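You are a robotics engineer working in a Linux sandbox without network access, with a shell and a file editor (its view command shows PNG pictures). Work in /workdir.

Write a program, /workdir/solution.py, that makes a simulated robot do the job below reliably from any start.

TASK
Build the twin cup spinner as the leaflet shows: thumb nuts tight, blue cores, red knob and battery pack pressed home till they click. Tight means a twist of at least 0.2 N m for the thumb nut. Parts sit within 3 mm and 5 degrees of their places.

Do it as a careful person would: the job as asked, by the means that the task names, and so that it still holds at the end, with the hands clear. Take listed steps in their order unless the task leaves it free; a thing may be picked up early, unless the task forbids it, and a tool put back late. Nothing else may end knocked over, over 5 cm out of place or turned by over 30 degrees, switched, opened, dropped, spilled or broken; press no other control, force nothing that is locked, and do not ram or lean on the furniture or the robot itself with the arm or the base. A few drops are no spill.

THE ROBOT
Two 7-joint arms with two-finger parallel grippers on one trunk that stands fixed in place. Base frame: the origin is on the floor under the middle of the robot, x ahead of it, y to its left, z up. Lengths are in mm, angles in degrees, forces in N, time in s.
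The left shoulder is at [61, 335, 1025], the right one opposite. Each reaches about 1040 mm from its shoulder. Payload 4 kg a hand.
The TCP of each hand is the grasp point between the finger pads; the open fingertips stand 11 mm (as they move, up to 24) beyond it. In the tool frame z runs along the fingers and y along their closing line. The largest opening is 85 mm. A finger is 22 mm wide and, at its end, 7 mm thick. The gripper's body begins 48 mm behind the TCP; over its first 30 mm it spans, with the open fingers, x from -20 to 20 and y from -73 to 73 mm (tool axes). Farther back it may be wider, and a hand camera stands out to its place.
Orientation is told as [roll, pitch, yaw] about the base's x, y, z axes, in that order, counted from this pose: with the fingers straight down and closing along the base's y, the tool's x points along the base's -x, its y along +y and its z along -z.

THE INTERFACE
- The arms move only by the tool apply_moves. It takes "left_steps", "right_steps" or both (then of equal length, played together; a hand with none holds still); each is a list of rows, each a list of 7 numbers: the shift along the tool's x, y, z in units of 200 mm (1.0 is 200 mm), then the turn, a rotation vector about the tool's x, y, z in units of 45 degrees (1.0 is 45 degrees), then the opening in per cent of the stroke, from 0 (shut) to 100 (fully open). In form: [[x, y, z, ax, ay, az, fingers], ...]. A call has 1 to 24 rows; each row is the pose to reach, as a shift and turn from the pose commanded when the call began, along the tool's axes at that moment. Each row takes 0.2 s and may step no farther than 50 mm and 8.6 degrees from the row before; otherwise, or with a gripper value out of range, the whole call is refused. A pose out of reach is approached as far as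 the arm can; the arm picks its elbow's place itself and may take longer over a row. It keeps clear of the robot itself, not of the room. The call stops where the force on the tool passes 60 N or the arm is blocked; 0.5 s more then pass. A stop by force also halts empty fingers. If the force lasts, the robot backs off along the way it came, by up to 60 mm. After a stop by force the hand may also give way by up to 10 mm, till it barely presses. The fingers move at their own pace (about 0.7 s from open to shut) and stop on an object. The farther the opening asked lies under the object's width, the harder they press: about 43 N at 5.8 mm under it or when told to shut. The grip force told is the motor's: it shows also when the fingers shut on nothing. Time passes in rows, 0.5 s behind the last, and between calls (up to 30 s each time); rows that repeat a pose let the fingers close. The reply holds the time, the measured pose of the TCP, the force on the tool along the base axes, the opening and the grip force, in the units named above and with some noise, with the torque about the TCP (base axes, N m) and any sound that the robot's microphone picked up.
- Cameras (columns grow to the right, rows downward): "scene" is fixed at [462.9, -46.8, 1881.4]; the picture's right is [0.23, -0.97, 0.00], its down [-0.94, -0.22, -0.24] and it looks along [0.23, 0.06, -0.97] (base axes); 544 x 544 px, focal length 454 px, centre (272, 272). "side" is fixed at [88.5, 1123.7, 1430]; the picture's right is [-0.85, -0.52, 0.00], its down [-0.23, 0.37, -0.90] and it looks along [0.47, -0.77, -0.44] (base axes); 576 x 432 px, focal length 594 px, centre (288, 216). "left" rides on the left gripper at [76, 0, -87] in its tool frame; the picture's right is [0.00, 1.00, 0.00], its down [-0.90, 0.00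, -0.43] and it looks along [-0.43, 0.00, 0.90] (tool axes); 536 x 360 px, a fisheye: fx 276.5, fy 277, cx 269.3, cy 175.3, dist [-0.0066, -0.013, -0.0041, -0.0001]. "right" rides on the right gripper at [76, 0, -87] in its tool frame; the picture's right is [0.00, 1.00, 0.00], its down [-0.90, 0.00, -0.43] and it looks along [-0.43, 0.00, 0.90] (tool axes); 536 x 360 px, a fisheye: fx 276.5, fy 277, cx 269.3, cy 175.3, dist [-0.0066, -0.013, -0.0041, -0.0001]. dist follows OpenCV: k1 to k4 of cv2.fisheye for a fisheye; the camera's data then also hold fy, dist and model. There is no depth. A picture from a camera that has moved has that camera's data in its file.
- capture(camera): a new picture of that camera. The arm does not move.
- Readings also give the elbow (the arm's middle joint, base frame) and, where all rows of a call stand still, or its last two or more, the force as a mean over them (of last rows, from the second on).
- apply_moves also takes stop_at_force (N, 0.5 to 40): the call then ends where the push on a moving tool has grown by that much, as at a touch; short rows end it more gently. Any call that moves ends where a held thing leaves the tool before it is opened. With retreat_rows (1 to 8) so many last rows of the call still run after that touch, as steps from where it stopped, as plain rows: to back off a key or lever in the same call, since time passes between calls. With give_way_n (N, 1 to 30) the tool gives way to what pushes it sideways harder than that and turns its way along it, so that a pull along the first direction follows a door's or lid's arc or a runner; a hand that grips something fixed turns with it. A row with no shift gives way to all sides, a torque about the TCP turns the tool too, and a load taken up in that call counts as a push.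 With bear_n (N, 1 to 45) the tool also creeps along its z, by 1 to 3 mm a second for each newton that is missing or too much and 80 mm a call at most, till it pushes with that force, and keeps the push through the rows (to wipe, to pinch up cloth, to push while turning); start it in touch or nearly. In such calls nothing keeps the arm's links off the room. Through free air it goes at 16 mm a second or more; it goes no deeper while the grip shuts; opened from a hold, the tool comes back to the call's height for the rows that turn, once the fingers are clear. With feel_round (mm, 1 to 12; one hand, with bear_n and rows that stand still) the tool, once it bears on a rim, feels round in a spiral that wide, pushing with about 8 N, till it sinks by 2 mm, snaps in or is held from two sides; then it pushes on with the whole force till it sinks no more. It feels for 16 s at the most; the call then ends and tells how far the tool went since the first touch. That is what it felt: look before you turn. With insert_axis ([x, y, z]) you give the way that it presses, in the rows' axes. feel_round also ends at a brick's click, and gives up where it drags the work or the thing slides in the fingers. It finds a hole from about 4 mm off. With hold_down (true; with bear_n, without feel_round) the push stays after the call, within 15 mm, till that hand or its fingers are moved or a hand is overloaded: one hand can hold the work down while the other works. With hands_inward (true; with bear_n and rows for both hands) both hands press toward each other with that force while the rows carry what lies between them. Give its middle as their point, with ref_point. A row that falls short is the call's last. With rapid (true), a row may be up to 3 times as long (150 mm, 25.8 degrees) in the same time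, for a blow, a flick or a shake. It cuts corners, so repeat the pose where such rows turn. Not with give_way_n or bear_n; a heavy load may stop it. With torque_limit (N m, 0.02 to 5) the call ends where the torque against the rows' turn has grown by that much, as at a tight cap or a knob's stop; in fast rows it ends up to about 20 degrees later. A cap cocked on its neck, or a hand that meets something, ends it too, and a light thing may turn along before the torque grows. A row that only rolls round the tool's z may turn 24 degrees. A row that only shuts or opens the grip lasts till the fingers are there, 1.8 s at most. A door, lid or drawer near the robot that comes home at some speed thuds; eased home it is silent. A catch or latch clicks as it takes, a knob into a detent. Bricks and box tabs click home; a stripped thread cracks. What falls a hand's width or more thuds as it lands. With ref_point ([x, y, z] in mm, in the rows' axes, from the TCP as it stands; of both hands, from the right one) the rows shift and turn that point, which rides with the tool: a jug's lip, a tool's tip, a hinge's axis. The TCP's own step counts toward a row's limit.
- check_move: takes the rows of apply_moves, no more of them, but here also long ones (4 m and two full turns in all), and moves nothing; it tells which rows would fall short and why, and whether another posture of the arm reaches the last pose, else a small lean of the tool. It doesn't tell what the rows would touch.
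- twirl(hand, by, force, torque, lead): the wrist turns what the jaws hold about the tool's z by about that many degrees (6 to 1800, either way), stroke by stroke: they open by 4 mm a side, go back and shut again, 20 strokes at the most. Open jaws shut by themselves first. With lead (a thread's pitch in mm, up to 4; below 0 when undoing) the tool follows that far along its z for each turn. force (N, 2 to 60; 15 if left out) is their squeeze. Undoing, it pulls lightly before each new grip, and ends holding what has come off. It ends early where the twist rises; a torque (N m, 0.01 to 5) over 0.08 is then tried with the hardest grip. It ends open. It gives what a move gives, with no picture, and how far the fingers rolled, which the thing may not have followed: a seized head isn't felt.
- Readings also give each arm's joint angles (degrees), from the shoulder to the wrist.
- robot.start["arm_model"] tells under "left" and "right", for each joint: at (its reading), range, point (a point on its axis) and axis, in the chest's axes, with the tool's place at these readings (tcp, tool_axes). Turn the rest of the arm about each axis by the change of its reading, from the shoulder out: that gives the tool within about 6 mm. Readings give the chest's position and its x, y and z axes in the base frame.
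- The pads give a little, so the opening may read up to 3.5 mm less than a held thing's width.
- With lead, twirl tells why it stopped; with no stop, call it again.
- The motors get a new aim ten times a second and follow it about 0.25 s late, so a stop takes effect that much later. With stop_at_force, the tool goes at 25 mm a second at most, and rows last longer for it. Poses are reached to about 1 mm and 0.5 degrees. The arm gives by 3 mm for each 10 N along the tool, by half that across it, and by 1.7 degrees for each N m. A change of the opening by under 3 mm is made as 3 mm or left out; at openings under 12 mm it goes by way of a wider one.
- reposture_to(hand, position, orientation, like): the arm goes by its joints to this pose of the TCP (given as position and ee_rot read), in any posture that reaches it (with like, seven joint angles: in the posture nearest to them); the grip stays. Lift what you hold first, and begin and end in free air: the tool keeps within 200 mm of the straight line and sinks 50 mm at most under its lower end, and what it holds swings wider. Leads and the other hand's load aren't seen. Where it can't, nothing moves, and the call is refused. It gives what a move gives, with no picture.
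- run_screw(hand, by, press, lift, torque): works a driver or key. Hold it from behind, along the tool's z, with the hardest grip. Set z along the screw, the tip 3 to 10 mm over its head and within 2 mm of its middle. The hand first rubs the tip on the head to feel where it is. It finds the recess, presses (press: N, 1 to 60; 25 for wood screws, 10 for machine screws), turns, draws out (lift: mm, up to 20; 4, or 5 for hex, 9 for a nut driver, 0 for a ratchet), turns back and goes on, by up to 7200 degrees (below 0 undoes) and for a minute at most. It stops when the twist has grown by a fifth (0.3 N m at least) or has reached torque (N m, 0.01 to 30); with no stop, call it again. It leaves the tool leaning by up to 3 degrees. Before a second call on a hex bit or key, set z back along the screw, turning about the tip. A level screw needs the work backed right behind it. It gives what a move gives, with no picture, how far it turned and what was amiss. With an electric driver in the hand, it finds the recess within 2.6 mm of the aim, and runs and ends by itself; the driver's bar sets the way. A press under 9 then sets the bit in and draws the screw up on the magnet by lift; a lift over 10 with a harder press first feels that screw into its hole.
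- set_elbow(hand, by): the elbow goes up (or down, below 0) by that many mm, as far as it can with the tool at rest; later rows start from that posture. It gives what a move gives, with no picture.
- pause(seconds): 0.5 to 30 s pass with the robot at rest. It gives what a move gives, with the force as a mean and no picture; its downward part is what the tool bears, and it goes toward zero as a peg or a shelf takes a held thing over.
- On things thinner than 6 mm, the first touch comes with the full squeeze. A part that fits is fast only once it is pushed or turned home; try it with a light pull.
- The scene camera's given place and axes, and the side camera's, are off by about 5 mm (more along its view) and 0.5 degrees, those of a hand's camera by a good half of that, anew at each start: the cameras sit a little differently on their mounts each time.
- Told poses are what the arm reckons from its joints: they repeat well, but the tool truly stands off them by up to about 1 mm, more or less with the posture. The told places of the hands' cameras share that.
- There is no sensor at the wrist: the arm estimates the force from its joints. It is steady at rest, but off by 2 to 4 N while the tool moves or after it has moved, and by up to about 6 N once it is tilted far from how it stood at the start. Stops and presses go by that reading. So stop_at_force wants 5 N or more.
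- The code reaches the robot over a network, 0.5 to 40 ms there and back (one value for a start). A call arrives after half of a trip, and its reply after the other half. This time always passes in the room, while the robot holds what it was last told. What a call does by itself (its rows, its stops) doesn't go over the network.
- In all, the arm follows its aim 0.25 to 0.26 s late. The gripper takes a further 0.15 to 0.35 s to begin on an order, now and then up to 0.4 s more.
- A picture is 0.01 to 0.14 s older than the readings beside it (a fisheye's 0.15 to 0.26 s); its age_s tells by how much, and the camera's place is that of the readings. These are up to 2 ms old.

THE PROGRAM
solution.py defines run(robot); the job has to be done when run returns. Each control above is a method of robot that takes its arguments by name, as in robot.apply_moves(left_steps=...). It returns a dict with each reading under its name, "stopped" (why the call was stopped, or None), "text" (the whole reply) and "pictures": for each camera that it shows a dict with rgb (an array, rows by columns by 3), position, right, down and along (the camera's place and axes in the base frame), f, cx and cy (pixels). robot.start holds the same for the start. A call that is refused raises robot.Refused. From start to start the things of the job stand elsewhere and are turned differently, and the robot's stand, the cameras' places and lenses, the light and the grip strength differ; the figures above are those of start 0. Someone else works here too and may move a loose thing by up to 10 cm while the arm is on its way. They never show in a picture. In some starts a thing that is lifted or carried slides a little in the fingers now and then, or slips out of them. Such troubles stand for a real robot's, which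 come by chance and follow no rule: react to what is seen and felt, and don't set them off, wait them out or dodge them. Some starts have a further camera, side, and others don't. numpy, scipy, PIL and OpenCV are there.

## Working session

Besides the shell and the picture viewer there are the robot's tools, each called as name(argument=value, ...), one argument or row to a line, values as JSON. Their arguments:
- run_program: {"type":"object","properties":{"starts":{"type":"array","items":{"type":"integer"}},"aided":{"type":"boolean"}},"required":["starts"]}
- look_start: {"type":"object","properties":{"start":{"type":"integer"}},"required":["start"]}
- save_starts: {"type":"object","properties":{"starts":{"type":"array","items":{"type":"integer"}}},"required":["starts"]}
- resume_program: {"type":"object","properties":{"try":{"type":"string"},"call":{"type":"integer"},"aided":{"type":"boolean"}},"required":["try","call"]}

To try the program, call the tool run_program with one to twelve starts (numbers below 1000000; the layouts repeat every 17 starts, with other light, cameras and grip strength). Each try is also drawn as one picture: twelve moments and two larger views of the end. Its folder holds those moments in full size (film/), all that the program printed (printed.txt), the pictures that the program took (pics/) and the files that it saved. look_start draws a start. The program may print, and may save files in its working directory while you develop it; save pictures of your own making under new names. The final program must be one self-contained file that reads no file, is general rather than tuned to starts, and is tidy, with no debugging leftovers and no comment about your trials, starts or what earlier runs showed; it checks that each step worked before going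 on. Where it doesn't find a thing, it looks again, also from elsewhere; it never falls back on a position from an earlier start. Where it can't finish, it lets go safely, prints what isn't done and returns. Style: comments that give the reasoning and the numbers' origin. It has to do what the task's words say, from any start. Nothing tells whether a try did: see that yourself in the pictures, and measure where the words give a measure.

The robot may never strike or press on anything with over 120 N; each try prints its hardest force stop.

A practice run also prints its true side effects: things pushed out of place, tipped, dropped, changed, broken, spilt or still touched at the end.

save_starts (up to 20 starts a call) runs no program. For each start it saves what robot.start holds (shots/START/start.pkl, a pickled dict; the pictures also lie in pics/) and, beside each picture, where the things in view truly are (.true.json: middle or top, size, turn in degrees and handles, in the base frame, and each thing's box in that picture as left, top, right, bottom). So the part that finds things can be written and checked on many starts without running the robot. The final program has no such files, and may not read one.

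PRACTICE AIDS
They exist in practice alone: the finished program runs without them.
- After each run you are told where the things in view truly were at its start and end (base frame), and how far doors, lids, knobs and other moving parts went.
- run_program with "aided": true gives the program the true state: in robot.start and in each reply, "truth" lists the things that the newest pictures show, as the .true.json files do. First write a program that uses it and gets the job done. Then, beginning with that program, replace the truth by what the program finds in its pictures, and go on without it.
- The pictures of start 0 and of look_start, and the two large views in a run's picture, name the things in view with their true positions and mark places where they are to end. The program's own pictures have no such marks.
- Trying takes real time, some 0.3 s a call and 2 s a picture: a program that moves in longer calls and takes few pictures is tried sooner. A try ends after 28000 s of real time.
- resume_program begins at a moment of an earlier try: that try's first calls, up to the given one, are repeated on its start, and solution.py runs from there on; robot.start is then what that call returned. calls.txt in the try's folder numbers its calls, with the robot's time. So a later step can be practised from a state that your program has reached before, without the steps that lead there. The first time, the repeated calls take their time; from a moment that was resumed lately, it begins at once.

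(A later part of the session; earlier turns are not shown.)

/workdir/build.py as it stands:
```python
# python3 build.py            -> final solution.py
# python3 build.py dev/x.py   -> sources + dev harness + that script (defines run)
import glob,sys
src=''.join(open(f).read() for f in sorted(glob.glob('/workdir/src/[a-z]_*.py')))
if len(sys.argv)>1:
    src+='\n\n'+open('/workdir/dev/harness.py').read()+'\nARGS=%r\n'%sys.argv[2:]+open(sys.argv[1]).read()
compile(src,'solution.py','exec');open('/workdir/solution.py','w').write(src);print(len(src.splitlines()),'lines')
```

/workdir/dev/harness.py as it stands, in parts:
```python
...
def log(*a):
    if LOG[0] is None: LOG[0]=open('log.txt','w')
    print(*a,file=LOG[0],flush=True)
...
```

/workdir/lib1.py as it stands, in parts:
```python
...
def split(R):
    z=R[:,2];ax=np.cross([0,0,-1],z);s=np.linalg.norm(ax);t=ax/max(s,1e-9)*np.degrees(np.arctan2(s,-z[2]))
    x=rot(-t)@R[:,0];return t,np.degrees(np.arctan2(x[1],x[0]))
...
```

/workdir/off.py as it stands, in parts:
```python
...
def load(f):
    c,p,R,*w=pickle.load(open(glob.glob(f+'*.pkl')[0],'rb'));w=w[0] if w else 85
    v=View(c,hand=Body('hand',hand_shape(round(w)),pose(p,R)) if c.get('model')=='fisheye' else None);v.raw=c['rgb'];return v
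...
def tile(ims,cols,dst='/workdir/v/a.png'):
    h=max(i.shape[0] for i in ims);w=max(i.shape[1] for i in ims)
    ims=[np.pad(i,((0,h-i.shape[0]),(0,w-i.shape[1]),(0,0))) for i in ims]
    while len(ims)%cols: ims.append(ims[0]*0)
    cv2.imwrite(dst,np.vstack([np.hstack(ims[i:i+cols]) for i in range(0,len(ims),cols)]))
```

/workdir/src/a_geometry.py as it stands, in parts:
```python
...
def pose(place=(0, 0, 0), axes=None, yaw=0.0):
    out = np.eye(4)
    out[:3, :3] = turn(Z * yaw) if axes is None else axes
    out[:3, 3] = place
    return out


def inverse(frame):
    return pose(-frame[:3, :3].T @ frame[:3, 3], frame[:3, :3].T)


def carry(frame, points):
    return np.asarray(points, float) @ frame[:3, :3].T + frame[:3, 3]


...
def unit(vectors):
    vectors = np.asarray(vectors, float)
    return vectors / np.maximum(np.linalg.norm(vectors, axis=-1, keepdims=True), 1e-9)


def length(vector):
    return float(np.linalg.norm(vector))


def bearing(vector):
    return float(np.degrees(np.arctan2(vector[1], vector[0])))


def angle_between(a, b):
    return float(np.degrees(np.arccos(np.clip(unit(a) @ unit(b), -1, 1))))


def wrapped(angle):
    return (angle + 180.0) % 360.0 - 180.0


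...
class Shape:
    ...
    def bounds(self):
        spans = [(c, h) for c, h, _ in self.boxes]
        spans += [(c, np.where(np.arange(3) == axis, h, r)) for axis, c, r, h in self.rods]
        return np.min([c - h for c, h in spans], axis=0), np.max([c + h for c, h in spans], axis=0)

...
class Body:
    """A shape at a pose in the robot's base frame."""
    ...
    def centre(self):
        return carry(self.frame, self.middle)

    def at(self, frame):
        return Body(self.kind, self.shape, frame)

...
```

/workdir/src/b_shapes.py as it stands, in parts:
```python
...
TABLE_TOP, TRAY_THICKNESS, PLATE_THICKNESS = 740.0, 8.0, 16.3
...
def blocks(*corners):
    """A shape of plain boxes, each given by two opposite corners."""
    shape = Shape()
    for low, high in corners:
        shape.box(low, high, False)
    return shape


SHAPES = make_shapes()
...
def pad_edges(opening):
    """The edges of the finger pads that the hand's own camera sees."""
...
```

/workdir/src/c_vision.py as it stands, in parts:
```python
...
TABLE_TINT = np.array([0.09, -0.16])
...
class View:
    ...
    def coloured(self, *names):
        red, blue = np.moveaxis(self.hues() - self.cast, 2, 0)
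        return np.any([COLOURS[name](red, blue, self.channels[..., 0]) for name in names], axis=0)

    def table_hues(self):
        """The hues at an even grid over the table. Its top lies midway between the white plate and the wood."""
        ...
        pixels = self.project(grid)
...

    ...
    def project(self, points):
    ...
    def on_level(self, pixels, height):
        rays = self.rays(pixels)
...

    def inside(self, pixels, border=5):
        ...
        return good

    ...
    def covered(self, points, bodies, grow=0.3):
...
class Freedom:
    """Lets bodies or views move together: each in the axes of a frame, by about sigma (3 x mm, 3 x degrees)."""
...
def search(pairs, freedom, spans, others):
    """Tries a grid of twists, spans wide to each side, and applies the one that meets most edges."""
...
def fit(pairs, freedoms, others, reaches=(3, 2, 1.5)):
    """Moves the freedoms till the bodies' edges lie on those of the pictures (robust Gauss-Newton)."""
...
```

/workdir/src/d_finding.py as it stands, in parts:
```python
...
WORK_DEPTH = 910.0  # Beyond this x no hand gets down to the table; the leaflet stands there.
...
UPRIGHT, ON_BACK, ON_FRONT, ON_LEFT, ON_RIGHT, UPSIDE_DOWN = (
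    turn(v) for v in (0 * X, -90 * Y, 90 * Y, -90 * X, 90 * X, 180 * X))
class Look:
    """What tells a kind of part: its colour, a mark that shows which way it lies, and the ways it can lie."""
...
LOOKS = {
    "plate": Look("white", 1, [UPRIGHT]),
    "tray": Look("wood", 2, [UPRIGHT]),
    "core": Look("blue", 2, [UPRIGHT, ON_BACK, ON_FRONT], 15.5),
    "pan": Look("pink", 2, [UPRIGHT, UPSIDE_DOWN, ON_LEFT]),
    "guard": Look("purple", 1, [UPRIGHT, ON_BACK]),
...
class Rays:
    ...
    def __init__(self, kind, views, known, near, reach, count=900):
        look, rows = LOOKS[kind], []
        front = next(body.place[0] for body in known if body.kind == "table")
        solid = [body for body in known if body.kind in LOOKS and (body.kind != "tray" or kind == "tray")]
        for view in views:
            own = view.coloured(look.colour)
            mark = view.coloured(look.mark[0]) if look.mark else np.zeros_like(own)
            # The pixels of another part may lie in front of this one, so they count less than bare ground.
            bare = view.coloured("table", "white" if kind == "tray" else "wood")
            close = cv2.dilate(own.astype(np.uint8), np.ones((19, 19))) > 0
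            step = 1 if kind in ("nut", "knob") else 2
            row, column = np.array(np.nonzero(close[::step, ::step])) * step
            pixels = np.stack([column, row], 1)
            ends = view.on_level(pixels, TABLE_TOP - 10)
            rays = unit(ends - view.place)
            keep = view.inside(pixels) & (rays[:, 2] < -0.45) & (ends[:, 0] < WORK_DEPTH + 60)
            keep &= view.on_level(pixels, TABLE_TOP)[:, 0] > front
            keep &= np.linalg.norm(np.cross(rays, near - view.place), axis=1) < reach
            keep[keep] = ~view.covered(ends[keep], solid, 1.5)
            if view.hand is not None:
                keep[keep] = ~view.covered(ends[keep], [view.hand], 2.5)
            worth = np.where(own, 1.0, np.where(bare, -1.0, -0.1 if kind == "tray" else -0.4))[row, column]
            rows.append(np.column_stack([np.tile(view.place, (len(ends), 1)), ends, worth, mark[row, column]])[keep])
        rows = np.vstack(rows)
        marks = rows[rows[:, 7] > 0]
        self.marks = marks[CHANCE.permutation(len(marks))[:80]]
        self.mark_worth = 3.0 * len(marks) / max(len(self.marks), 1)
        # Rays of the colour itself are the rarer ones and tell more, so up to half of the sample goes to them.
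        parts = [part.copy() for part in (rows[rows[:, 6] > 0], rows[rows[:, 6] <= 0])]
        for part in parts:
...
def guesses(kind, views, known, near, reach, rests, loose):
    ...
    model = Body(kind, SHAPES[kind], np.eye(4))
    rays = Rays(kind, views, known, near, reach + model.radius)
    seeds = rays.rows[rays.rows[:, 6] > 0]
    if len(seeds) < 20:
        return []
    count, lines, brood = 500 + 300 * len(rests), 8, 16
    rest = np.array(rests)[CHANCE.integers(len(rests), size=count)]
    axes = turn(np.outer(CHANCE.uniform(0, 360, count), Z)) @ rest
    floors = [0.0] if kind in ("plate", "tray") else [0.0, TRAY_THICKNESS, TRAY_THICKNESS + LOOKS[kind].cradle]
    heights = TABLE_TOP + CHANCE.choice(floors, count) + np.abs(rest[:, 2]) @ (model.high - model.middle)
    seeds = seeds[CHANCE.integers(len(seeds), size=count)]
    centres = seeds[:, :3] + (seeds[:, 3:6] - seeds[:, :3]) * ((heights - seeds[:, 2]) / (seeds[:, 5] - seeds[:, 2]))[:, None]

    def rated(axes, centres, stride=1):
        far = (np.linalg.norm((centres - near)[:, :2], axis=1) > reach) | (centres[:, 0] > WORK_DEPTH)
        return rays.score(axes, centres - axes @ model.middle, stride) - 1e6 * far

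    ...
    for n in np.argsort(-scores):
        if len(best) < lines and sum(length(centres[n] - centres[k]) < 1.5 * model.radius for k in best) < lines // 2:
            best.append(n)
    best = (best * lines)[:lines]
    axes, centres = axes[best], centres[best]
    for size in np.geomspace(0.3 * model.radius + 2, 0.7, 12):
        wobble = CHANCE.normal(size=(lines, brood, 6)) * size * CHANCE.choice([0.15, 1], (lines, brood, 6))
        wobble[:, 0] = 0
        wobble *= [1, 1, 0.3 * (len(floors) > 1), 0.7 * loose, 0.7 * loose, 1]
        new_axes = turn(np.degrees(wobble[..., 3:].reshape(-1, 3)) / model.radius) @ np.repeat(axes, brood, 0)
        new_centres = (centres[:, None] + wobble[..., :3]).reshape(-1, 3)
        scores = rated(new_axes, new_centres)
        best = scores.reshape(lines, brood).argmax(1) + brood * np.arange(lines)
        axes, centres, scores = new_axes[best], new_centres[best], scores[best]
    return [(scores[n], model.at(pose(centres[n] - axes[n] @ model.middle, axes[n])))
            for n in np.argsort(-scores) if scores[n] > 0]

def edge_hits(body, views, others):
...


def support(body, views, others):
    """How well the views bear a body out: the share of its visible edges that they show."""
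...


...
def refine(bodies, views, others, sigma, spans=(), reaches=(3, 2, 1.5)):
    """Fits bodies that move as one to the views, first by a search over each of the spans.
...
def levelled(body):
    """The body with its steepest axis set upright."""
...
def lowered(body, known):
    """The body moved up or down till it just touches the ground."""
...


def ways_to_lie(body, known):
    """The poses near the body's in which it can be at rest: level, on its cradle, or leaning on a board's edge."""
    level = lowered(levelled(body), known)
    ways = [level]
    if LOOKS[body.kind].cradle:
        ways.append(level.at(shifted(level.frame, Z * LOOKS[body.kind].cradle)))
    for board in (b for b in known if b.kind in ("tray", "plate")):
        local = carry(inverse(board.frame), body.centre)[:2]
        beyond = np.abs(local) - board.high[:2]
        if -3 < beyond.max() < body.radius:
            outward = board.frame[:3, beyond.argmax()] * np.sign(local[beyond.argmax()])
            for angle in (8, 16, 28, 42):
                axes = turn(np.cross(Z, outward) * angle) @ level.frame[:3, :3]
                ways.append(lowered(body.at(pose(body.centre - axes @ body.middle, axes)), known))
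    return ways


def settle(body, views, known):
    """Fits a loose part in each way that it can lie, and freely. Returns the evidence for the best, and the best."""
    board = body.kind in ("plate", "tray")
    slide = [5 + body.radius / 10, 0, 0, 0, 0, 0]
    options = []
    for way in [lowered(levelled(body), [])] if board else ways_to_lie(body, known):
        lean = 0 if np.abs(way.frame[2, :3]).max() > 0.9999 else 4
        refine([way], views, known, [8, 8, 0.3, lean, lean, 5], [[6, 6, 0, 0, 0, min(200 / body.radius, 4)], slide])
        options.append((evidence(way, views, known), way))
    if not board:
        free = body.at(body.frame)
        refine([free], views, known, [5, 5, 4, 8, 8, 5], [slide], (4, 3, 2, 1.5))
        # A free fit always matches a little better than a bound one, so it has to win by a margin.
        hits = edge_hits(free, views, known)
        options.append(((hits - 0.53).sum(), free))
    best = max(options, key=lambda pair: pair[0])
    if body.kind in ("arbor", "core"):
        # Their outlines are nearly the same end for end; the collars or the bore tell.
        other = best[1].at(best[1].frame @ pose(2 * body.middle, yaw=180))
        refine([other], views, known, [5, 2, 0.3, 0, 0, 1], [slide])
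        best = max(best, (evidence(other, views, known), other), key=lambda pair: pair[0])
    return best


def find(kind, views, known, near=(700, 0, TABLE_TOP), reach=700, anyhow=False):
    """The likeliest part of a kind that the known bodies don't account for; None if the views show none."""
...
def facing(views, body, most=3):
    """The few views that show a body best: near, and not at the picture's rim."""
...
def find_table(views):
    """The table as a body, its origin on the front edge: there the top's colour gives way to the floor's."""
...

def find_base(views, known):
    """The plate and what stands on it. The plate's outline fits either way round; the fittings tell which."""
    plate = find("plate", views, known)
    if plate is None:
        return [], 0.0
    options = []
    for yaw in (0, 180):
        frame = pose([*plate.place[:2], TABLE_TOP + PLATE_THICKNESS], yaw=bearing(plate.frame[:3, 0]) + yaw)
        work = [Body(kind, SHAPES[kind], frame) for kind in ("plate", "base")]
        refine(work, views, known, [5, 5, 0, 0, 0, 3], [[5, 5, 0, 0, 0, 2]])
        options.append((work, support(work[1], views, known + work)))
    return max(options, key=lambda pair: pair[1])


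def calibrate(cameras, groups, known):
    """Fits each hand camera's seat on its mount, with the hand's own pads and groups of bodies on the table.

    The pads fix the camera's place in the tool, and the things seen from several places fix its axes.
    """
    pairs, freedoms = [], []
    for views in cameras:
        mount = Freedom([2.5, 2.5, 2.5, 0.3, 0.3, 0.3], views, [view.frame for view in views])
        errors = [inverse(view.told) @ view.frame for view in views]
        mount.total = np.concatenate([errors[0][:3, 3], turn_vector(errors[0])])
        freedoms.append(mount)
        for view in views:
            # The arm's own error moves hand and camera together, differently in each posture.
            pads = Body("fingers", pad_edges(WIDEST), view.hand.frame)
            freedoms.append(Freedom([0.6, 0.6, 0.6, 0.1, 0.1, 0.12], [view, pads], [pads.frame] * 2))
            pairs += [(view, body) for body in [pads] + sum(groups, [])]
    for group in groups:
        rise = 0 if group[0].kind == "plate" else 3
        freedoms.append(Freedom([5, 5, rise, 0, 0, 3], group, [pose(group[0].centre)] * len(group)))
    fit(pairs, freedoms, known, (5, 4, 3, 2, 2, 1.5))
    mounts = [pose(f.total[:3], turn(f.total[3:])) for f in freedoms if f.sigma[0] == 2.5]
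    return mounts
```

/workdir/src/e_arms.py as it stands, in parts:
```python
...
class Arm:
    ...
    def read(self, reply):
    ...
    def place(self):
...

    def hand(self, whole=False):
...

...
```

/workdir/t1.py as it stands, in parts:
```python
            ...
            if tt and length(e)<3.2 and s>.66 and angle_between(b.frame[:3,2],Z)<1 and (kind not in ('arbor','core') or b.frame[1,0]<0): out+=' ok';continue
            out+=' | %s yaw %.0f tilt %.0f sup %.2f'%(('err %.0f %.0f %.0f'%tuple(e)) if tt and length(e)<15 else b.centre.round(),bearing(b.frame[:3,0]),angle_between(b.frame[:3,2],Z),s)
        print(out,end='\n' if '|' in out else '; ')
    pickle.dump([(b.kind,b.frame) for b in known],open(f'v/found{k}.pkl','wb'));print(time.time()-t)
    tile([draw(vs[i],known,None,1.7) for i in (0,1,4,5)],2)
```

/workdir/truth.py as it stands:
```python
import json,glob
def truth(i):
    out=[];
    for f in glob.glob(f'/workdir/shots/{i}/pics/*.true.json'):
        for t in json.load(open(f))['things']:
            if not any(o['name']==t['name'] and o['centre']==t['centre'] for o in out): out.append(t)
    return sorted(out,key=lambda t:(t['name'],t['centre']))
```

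```bash
cd /workdir
python3 - <<'E'
p='/workdir/src/d_finding.py';s=open(p).read()
s=s.replace('''    "plate": Look("white", 1, [UPRIGHT]),
    "tray": Look("wood", 2, [UPRIGHT]),
''','')
s=s.replace('''        solid = [body for body in known if body.kind in LOOKS and (body.kind != "tray" or kind == "tray")]''','''        solid = [body for body in known if body.kind in LOOKS or body.kind in ("plate", "base")]''')
s=s.replace('''view.coloured("table", "white" if kind == "tray" else "wood")''','''view.coloured("table", "wood")''')
s=s.replace('''np.where(bare, -1.0, -0.1 if kind == "tray" else -0.4))''','''np.where(bare, -1.0, -0.4))''')
s=s.replace('''    floors = [0.0] if kind in ("plate", "tray") else [0.0, TRAY_THICKNESS, TRAY_THICKNESS + LOOKS[kind].cradle]''','''    floors = [0.0, TRAY_THICKNESS, TRAY_THICKNESS + LOOKS[kind].cradle]''')
s=s.replace("[1, 1, 0.3 * (len(floors) > 1), 0.7","[1, 1, 0.3, 0.7")
i=s.index('def find_base');j=s.index('def calibrate')
s=s[:i]+'''def find_boards(kind, count, views, table):
    """Plates or trays: in a plan of the table, the rectangles that are most of their colour inside and least outside."""
    colour, top = ("white", PLATE_THICKNESS) if kind == "plate" else ("wood", TRAY_THICKNESS)
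    cell, steps = 4.0, np.arange(-190, 191)
    grid = np.stack(np.meshgrid(700 + cell * steps, cell * steps, [TABLE_TOP + top]), -1)[:, :, 0]
    within = (grid[..., 0] > table.place[0]) & (grid[..., 0] < WORK_DEPTH + 40)
    votes, looks = np.zeros((2, *within.shape), np.float32)
    for view in views:
        pixels = view.project(grid)
        seen = within & view.inside(pixels) & (unit(grid - view.place)[..., 2] < -0.6)
        if view.hand is not None:
            seen[seen] = ~view.covered(grid[seen], [view.hand], 3)
        other = view.coloured("table", "wood" if kind == "plate" else "table")
        votes += seen * view.read(np.float32(view.coloured(colour)) - other, pixels)
        looks += seen
    plan, boards = votes / (looks + np.float32(0.5)), []
    size = np.rint(SHAPES[kind].bounds()[1][:2] / cell).astype(int) * 2 + 1
    for _ in range(count):
        options = []
        for yaw in np.arange(-90, 90, 1.5):
            warp = cv2.getRotationMatrix2D((190, 190), yaw, 1)
            turned = cv2.warpAffine(plan, warp, plan.shape)
            inner, outer = (cv2.boxFilter(turned, -1, tuple(size + rim), normalize=False) for rim in (0, 8))
            _, score, _, spot = cv2.minMaxLoc(2 * inner - outer)
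            options.append((score, yaw, *(cv2.invertAffineTransform(warp) @ [*spot, 1] - 190) * cell))
        _, yaw, x, y = max(options)
        boards.append(Body(kind, SHAPES[kind], pose([700 + x, y, TABLE_TOP + top], yaw=yaw)))
        plan[(np.abs(carry(inverse(boards[-1].frame), grid)[..., :2]) < boards[-1].high[:2]).all(-1)] = -0.5
        refine(boards[-1:], views, [], [5, 5, 0, 0, 0, 2], [[5, 5, 0, 0, 0, 1.5]])
    return boards


def find_base(views, table):
    """The plate and what stands on it. The plate's outline fits either way round; the fittings tell which."""
    plate, options = find_boards("plate", 1, views, table)[0], []
    for yaw in (0, 180):
        work = [Body(kind, SHAPES[kind], plate.frame @ pose(yaw=yaw)) for kind in ("plate", "base")]
        refine(work, facing(views, plate, 6), [], [5, 5, 0, 0, 0, 3], [[4, 4, 0, 0, 0, 1.5]])
        options.append((work, support(work[1], facing(views, plate, 6), work)))
    return max(options, key=lambda pair: pair[1])


'''+s[j:]
s=s.replace('''        rise = 0 if group[0].kind == "plate" else 3
        freedoms.append(Freedom([5, 5, rise, 0, 0, 3], group''','''        freedoms.append(Freedom([5, 5, 0, 0, 0, 3], group''')
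s=s.replace('''    board = body.kind in ("plate", "tray")
''','')
s=s.replace('''[lowered(levelled(body), [])] if board else ways_to_lie(body, known)''','ways_to_lie(body, known)')
s=s.replace('''    if not board:
        free = body.at(body.frame)
        refine([free], views, known, [5, 5, 4, 8, 8, 5], [slide], (4, 3, 2, 1.5))
        # A free fit always matches a little better than a bound one, so it has to win by a margin.
        hits = edge_hits(free, views, known)
        options.append(((hits - 0.53).sum(), free))
    best = max(options, key=lambda pair: pair[0])
''','''    best = max(options, key=lambda pair: pair[0])
    if support(best[1], views, known) < 0.6:
        # A free fit always matches a little better than a bound one, so it has to win by a margin.
        free = body.at(body.frame)
        refine([free], views, known, [5, 5, 4, 8, 8, 5], [slide], (4, 3, 2, 1.5))
        best = max(best, ((edge_hits(free, views, known) - 0.6).sum(), free), key=lambda pair: pair[0])
''')
open(p,'w').write(s)
E
cat > t3.py <<'E'
from off import *
from truth import truth
import sys,time
def rundir(k): return glob.glob(f'/workdir/runs/00[89]_start{k}')[0] if k<13 else f'/workdir/runs/010_start{k}'
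def survey(k):
    V=[[load(f'{rundir(k)}/v{n:03d}') for n in ns] for ns in (range(1,7),range(7,13))]
    for vs in V:
        cast=np.median(np.vstack([v.table_hues() for v in vs]),axis=0)-TABLE_TINT
        m=Freedom([2.5,2.5,2.5,.3,.3,.3],vs,[v.frame for v in vs]);pp=[(v,Body('fingers',pad_edges(85.1),v.hand.frame)) for v in vs]
        search(pp,m,[7,7,6,0,0,0],[]);fit(pp,[m],[])
        for v in vs: v.cast=cast
    vs=V[0]+V[1];table=find_table(vs);work,s=find_base(vs,table);trays=find_boards('tray',2,vs,table)
    known=[table]+work+trays
    M=calibrate(V,[work]+[[t] for t in trays],known)
    pickle.dump(([(v.frame,v.cast) for v in vs],[(b.kind,b.frame) for b in known],M),open(f'v/cal{k}.pkl','wb'))
    return vs,known,s,M
def cached(k):
    vs=[load(f'{rundir(k)}/v{n:03d}') for n in range(1,13)];a,b,M=pickle.load(open(f'/workdir/v/cal{k}.pkl','rb'))
    for v,(f,c) in zip(vs,a): v.frame,v.cast=f,c
    return vs,[Body(k,SHAPES.get(k) or blocks(([0,-900,-40],[700,900,0])),f) for k,f in b]
if __name__=='__main__':
  for k in map(int,sys.argv[1:]):
    t=time.time();vs,known,s,M=survey(k);T=[x for x in truth(k) if 'base' in x['name']][0]
    print(k,'front',known[0].place[0],'base err',known[1].place[:2]-T['centre'][:2],round(wrapped(bearing(known[1].frame[:3,0])-T['yaw']),1),'%.2f'%s,[(*b.place[:2].round().tolist(),round(bearing(b.frame[:3,0])),round(support(b,facing(vs,b,6),known),2).item()) for b in known[3:]],'%.0fs'%(time.time()-t))
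E
python3 t3.py 0 1 2 3 4 5 6 7 8 > v/o1.txt 2>&1 & python3 t3.py 9 10 11 12 13 14 15 16 > v/o2.txt 2>&1; wait; cat v/o1.txt v/o2.txt
```

```text
0 front 500.0 base err [ 1.11 -0.29] 0.1 0.79 [(718.0, 377.0, -2, 0.65), (693.0, -282.0, 0, 0.71)] 6s
1 front 496.0 base err [-0.2  -0.23] -0.5 0.68 [(714.0, 295.0, 5, 0.64), (702.0, -342.0, 0, 0.52)] 5s
2 front 498.0 base err [ 0.94 -0.31] -0.1 0.77 [(704.0, 305.0, 0, 0.68), (698.0, -345.0, 3, 0.62)] 5s
3 front 496.0 base err [0.71 0.8 ] -0.1 0.67 [(711.0, 443.0, 8, 0.64), (709.0, -239.0, -4, 0.61)] 4s
4 front 498.0 base err [0.26 0.25] 0.4 0.67 [(717.0, 303.0, 1, 0.7), (704.0, -335.0, 0, 0.61)] 5s
5 front 496.0 base err [0.69 0.27] 0.3 0.69 [(703.0, -184.0, 0, 0.59), (710.0, 463.0, 2, 0.71)] 7s
6 front 498.0 base err [ 0.53 -0.08] -0.3 0.70 [(691.0, 320.0, 0, 0.69), (707.0, -338.0, -2, 0.53)] 5s
7 front 498.0 base err [ 1.11 -0.84] 0.4 0.62 [(704.0, -236.0, 0, 0.57), (723.0, 411.0, 7, 0.7)] 5s
8 front 496.0 base err [0.78 0.62] -0.4 0.77 [(703.0, 356.0, 0, 0.64), (704.0, -280.0, 0, 0.64)] 3s
9 front 496.0 base err [1.04 0.54] -0.1 0.63 [(704.0, -184.0, 0, 0.57), (715.0, 471.0, 5, 0.71)] 5s
10 front 500.0 base err [0.86 0.17] 0.1 0.75 [(728.0, 465.0, 4, 0.67), (704.0, -184.0, 0, 0.54)] 5s
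11 front 496.0 base err [ 0.68 -0.35] -0.2 0.73 [(737.0, 338.0, -1, 0.64), (703.0, -335.0, 0, 0.59)] 5s
12 front 496.0 base err [0.7  0.49] 0.2 0.71 [(697.0, 320.0, 6, 0.63), (713.0, -323.0, 3, 0.63)] 5s
13 front 498.0 base err [0.15 0.09] -0.2 0.70 [(724.0, 327.0, -6, 0.67), (630.0, 779.0, 86, 0.2)] 5s
14 front 498.0 base err [0.29 0.75] -0.2 0.70 [(718.0, 408.0, -5, 0.7), (710.0, -233.0, -2, 0.51)] 5s
15 front 500.0 base err [0.34 0.39] -0.5 0.76 [(713.0, 404.0, 1, 0.64), (703.0, -235.0, 0, 0.59)] 5s
16 front 498.0 base err [0.73 0.76] 0.5 0.71 [(703.0, 419.0, -3, 0.66), (688.0, -229.0, -2, 0.52)] 7s
```

```bash
cd /workdir; cat > k2.py <<'E'
from t3 import *
vs,known=cached(int(sys.argv[1]))
COL=dict(blue=(255,0,0),teal=(160,160,0),purple=(200,0,130),pink=(200,130,255),red=(0,0,255),orange=(0,128,255),gold=(0,220,220),black=(40,40,40),white=(255,255,255),wood=(40,80,140),table=(150,190,170))
ims=[]
for i in map(int,sys.argv[2:]):
    v=vs[i];m=np.zeros_like(v.raw)+100
    for n,c in COL.items(): m[v.coloured(n)]=c
    ims+=[v.raw[:,:,::-1],m];print(v.cast)
tile(ims,4 if len(ims)>4 else 2)
E
python3 k2.py 13 6 7 10 11
```

```text
[-0.08  0.05]
[-0.08  0.05]
[-0.08  0.05]
[-0.08  0.05]
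```

View /workdir/v/a.png

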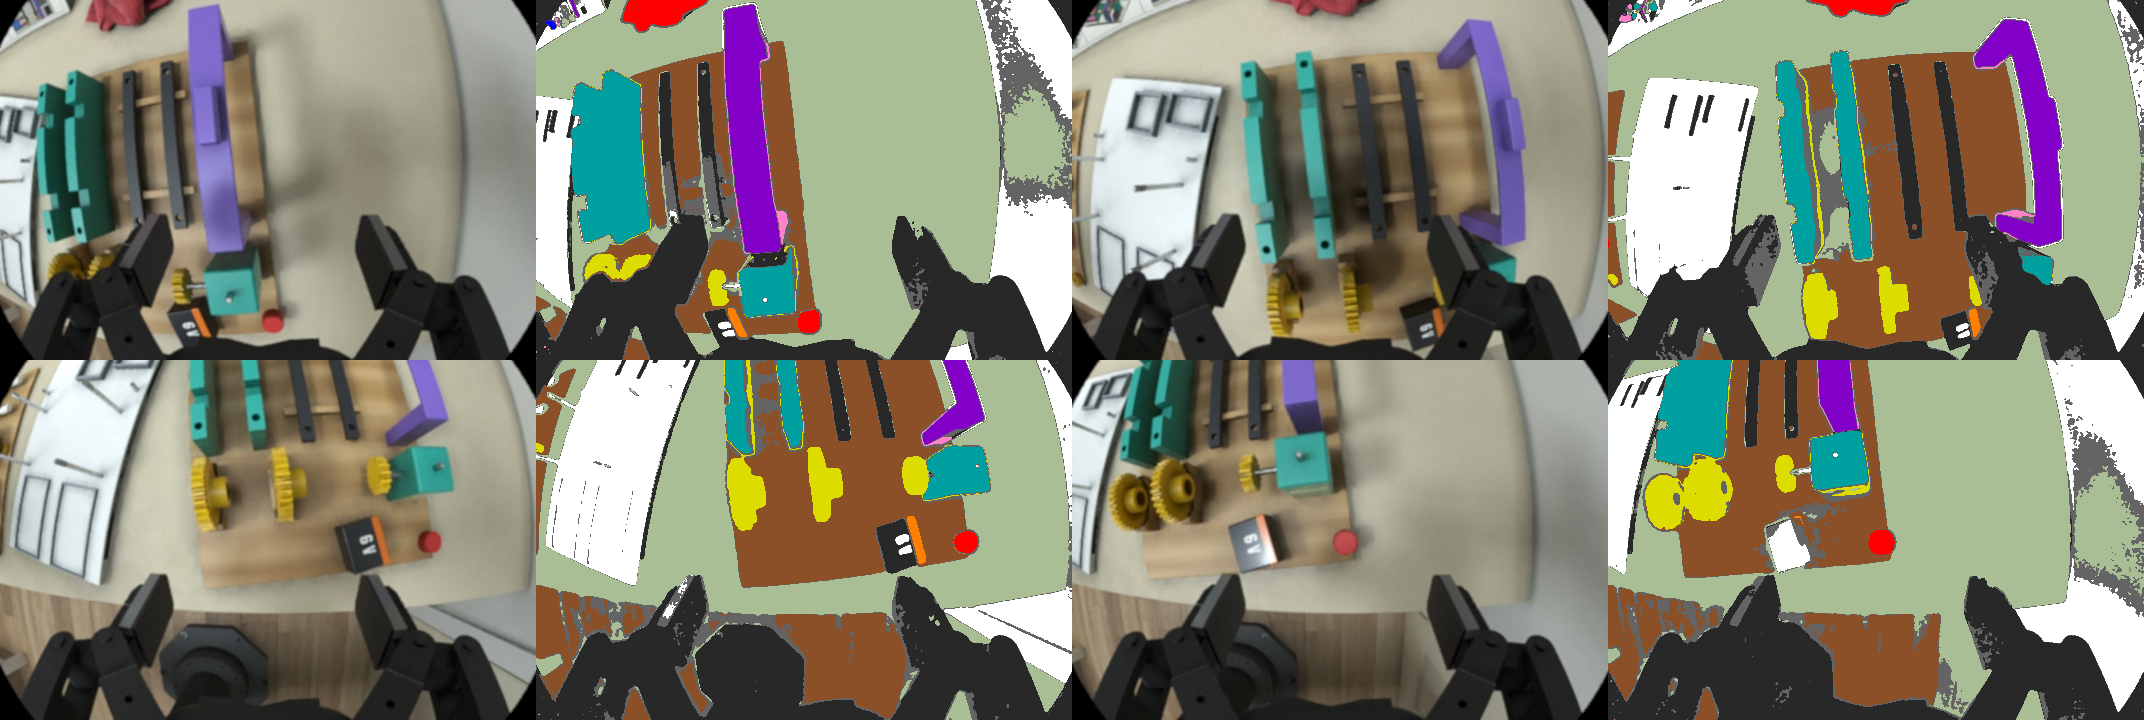

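```bash
cd /workdir; python3 - <<'E'
p='/workdir/src/d_finding.py';s=open(p).read()
s=s.replace("(grid[..., 0] < WORK_DEPTH + 40)\n","(grid[..., 0] < WORK_DEPTH + 40) & (np.abs(grid[..., 1]) < 650)\n")
s=s.replace('''        front = next(body.place[0] for body in known if body.kind == "table")
''','''        front = next(body.place[0] for body in known if body.kind == "table")
        # Parts lie on or near the trays, which are 260 mm wide.
        sides = [body.place[1] + reach for body in known if body.kind == "tray" for reach in (-260, 260)]
''')
s=s.replace('''            keep &= view.on_level(pixels, TABLE_TOP)[:, 0] > front
''','''            keep &= (view.on_level(pixels, TABLE_TOP)[:, 0] > front) & (ends[:, 1] > min(sides)) & (ends[:, 1] < max(sides))
''')
open(p,'w').write(s)
E
python3 t3.py 13
cat > t4.py <<'E'
from t3 import *
def report(k,kinds=None):
    vs,known=cached(k);T=truth(k);t=time.time();out=str(k)
    for kind,look in LOOKS.items():
        for n in range(look.count):
            b=find(kind,vs,known)
            if b is None: out+=f' | {kind} NONE';continue
            s=support(b,facing(vs,b),known);known.append(b);tt=[np.array(x['centre'])-b.centre for x in T if kind in x['name'].split()[-1]]
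            e=min(tt,key=length) if tt else None;tilt=angle_between(b.frame[:3,2],Z)
            if (tt and length(e)<3.2 or kind in ('nut','knob','battery')) and s>.66 and tilt<1 and (kind not in ('arbor','core','gear') or b.frame[1,0]<0): continue
            out+=' | %s %s yaw %.0f tilt %.0f sup %.2f'%(kind,('err %.0f %.0f %.0f'%tuple(e)) if tt and length(e)<15 else b.centre.round().astype(int),bearing(b.frame[:3,0]),tilt,s)
    pickle.dump([(b.kind,b.frame) for b in known],open(f'v/found{k}.pkl','wb'));print(out,'%.0fs'%(time.time()-t),flush=True)
if __name__=='__main__':
    for k in map(int,sys.argv[1:]): report(k)
E
cat > all.sh <<'E'
export OMP_NUM_THREADS=1 OPENBLAS_NUM_THREADS=1
python3 $1 0 1 2 3 4 5 6 7 8 > v/o1.txt 2>&1 & python3 $1 9 10 11 12 13 14 15 16 > v/o2.txt 2>&1; wait; cat v/o1.txt v/o2.txt
E
sh all.sh t4.py
```

```text
13 front 498.0 base err [0.25 0.26] -0.2 0.70 [(724.0, 327.0, -6, 0.67), (705.0, -267.0, 7, 0.6)] 3s
0 | battery [ 555 -353  764] yaw 161 tilt 90 sup 0.51 14s
1 | gear err 1 -14 0 yaw 90 tilt 0 sup 0.59 | battery NONE | nut [532 348 753] yaw 101 tilt 6 sup 0.62 15s
2 | arbor [784 329 771] yaw -90 tilt 0 sup 0.56 | battery [ 613 -376  764] yaw -155 tilt 90 sup 0.86 | nut err -1 -0 -1 yaw -45 tilt 42 sup 0.66 14s
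3 | core err -1 -0 1 yaw -81 tilt 0 sup 0.62 | core err -0 -0 1 yaw -82 tilt 0 sup 0.60 | arbor [794 429 771] yaw -82 tilt 0 sup 0.58 | bar err 15 -1 -0 yaw -94 tilt 0 sup 0.65 | battery NONE | nut [534 448 751] yaw 61 tilt 14 sup 0.65 17s
4 | bar [ 779 -377  762] yaw 90 tilt 0 sup 0.71 | nut err -0 -0 -1 yaw -52 tilt 43 sup 0.74 14s
5 | arbor [851 437 760] yaw -88 tilt 0 sup 0.56 | arbor [792 494 760] yaw -88 tilt 0 sup 0.56 | gear err -1 -15 1 yaw 89 tilt 0 sup 0.55 | battery [ 523 -250  761] yaw 180 tilt 77 sup 0.87 16s
6 | motor err 1 -1 0 yaw -92 tilt 0 sup 0.65 | gear err -0 -13 1 yaw 88 tilt 0 sup 0.63 | gear err -0 1 0 yaw -92 tilt 0 sup 0.62 | battery [ 541 -380  764] yaw 126 tilt 90 sup 0.81 | knob [ 541 -216  754] yaw 161 tilt 37 sup 0.82 | nut [539 180 752] yaw -0 tilt 28 sup 0.71 14s
7 | arbor [860 402 771] yaw -83 tilt 0 sup 0.59 | battery [ 546 -253  764] yaw 0 tilt 90 sup 0.79 13s
8 | arbor err -5 2 11 yaw -90 tilt 0 sup 0.70 | battery [ 553 -369  764] yaw -59 tilt 90 sup 0.86 | nut err -0 -1 -3 yaw -175 tilt 14 sup 0.74 13s
9 | gear err -1 -15 1 yaw 90 tilt 0 sup 0.63 | battery [ 552 -153  768] yaw 6 tilt 180 sup 0.64 | knob [529 -61 752] yaw 23 tilt 24 sup 0.88 | nut [550 383 754] yaw -87 tilt 44 sup 0.61 | nut err -0 -0 -3 yaw 105 tilt 42 sup 0.71 16s
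10 | battery NONE | nut [562 350 752] yaw 100 tilt 12 sup 0.67 17s
11 | arbor [816 281 771] yaw 89 tilt 0 sup 0.58 | bar [ 746 -330  762] yaw 90 tilt 0 sup 0.59 | battery [ 557 -289  764] yaw 8 tilt 90 sup 0.86 | nut [592 215 755] yaw 108 tilt 5 sup 0.72 15s
12 | arbor [774 353 771] yaw -84 tilt 0 sup 0.59 | battery [ 543 -441  763] yaw 178 tilt 108 sup 0.89 | knob [ 533 -262  752] yaw -12 tilt 21 sup 0.88 | nut err -0 -0 -0 yaw 115 tilt 0 sup 0.65 14s
13 | battery [ 574 -319  764] yaw 88 tilt 90 sup 0.80 13s
14 | arbor [801 429 771] yaw -95 tilt 0 sup 0.58 | arbor [855 422 771] yaw -95 tilt 0 sup 0.58 | battery [ 551 -269  764] yaw -81 tilt 90 sup 0.78 | knob [ 532 -326  753] yaw -160 tilt 26 sup 0.78 14s
15 | motor [ 630 -261  791] yaw -101 tilt 0 sup 0.59 | battery [ 553 -372  762] yaw -86 tilt 92 sup 0.78 | nut err -1 -1 0 yaw -127 tilt 16 sup 0.79 13s
16 | arbor [786 471 771] yaw -93 tilt 0 sup 0.53 | nut err -0 -1 -3 yaw 21 tilt 44 sup 0.63 13s
```

```bash
cd /workdir; cat > k3.py <<'E'
from t3 import *
ims=[]
for k in range(17):
    vs,known=cached(k)
    F=pickle.load(open(f'v/found{k}.pkl','rb'));b=[Body(a,SHAPES[a],f) for a,f in F if a=='battery']
    c=b[0].centre if b else {1:[555,-350,765],3:[555,-330,765],10:[560,-200,765]}[k]
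    for v in vs[9:12]:
        x,y=v.project(np.array(c,float)).astype(int);r=42 if b else 80
        im=np.pad(v.raw[:,:,::-1],((99,99),(99,99),(0,0)))[y+99-r:y+99+r,x+99-r:x+99+r]
        im=cv2.resize((255*(im/255.)**.7).astype(np.uint8),(200,200),interpolation=cv2.INTER_CUBIC);cv2.putText(im,str(k),(3,15),0,.6,(0,255,255),2);ims.append(im)
tile(ims,9)
E
python3 k3.py
```

```text
(no output)
```

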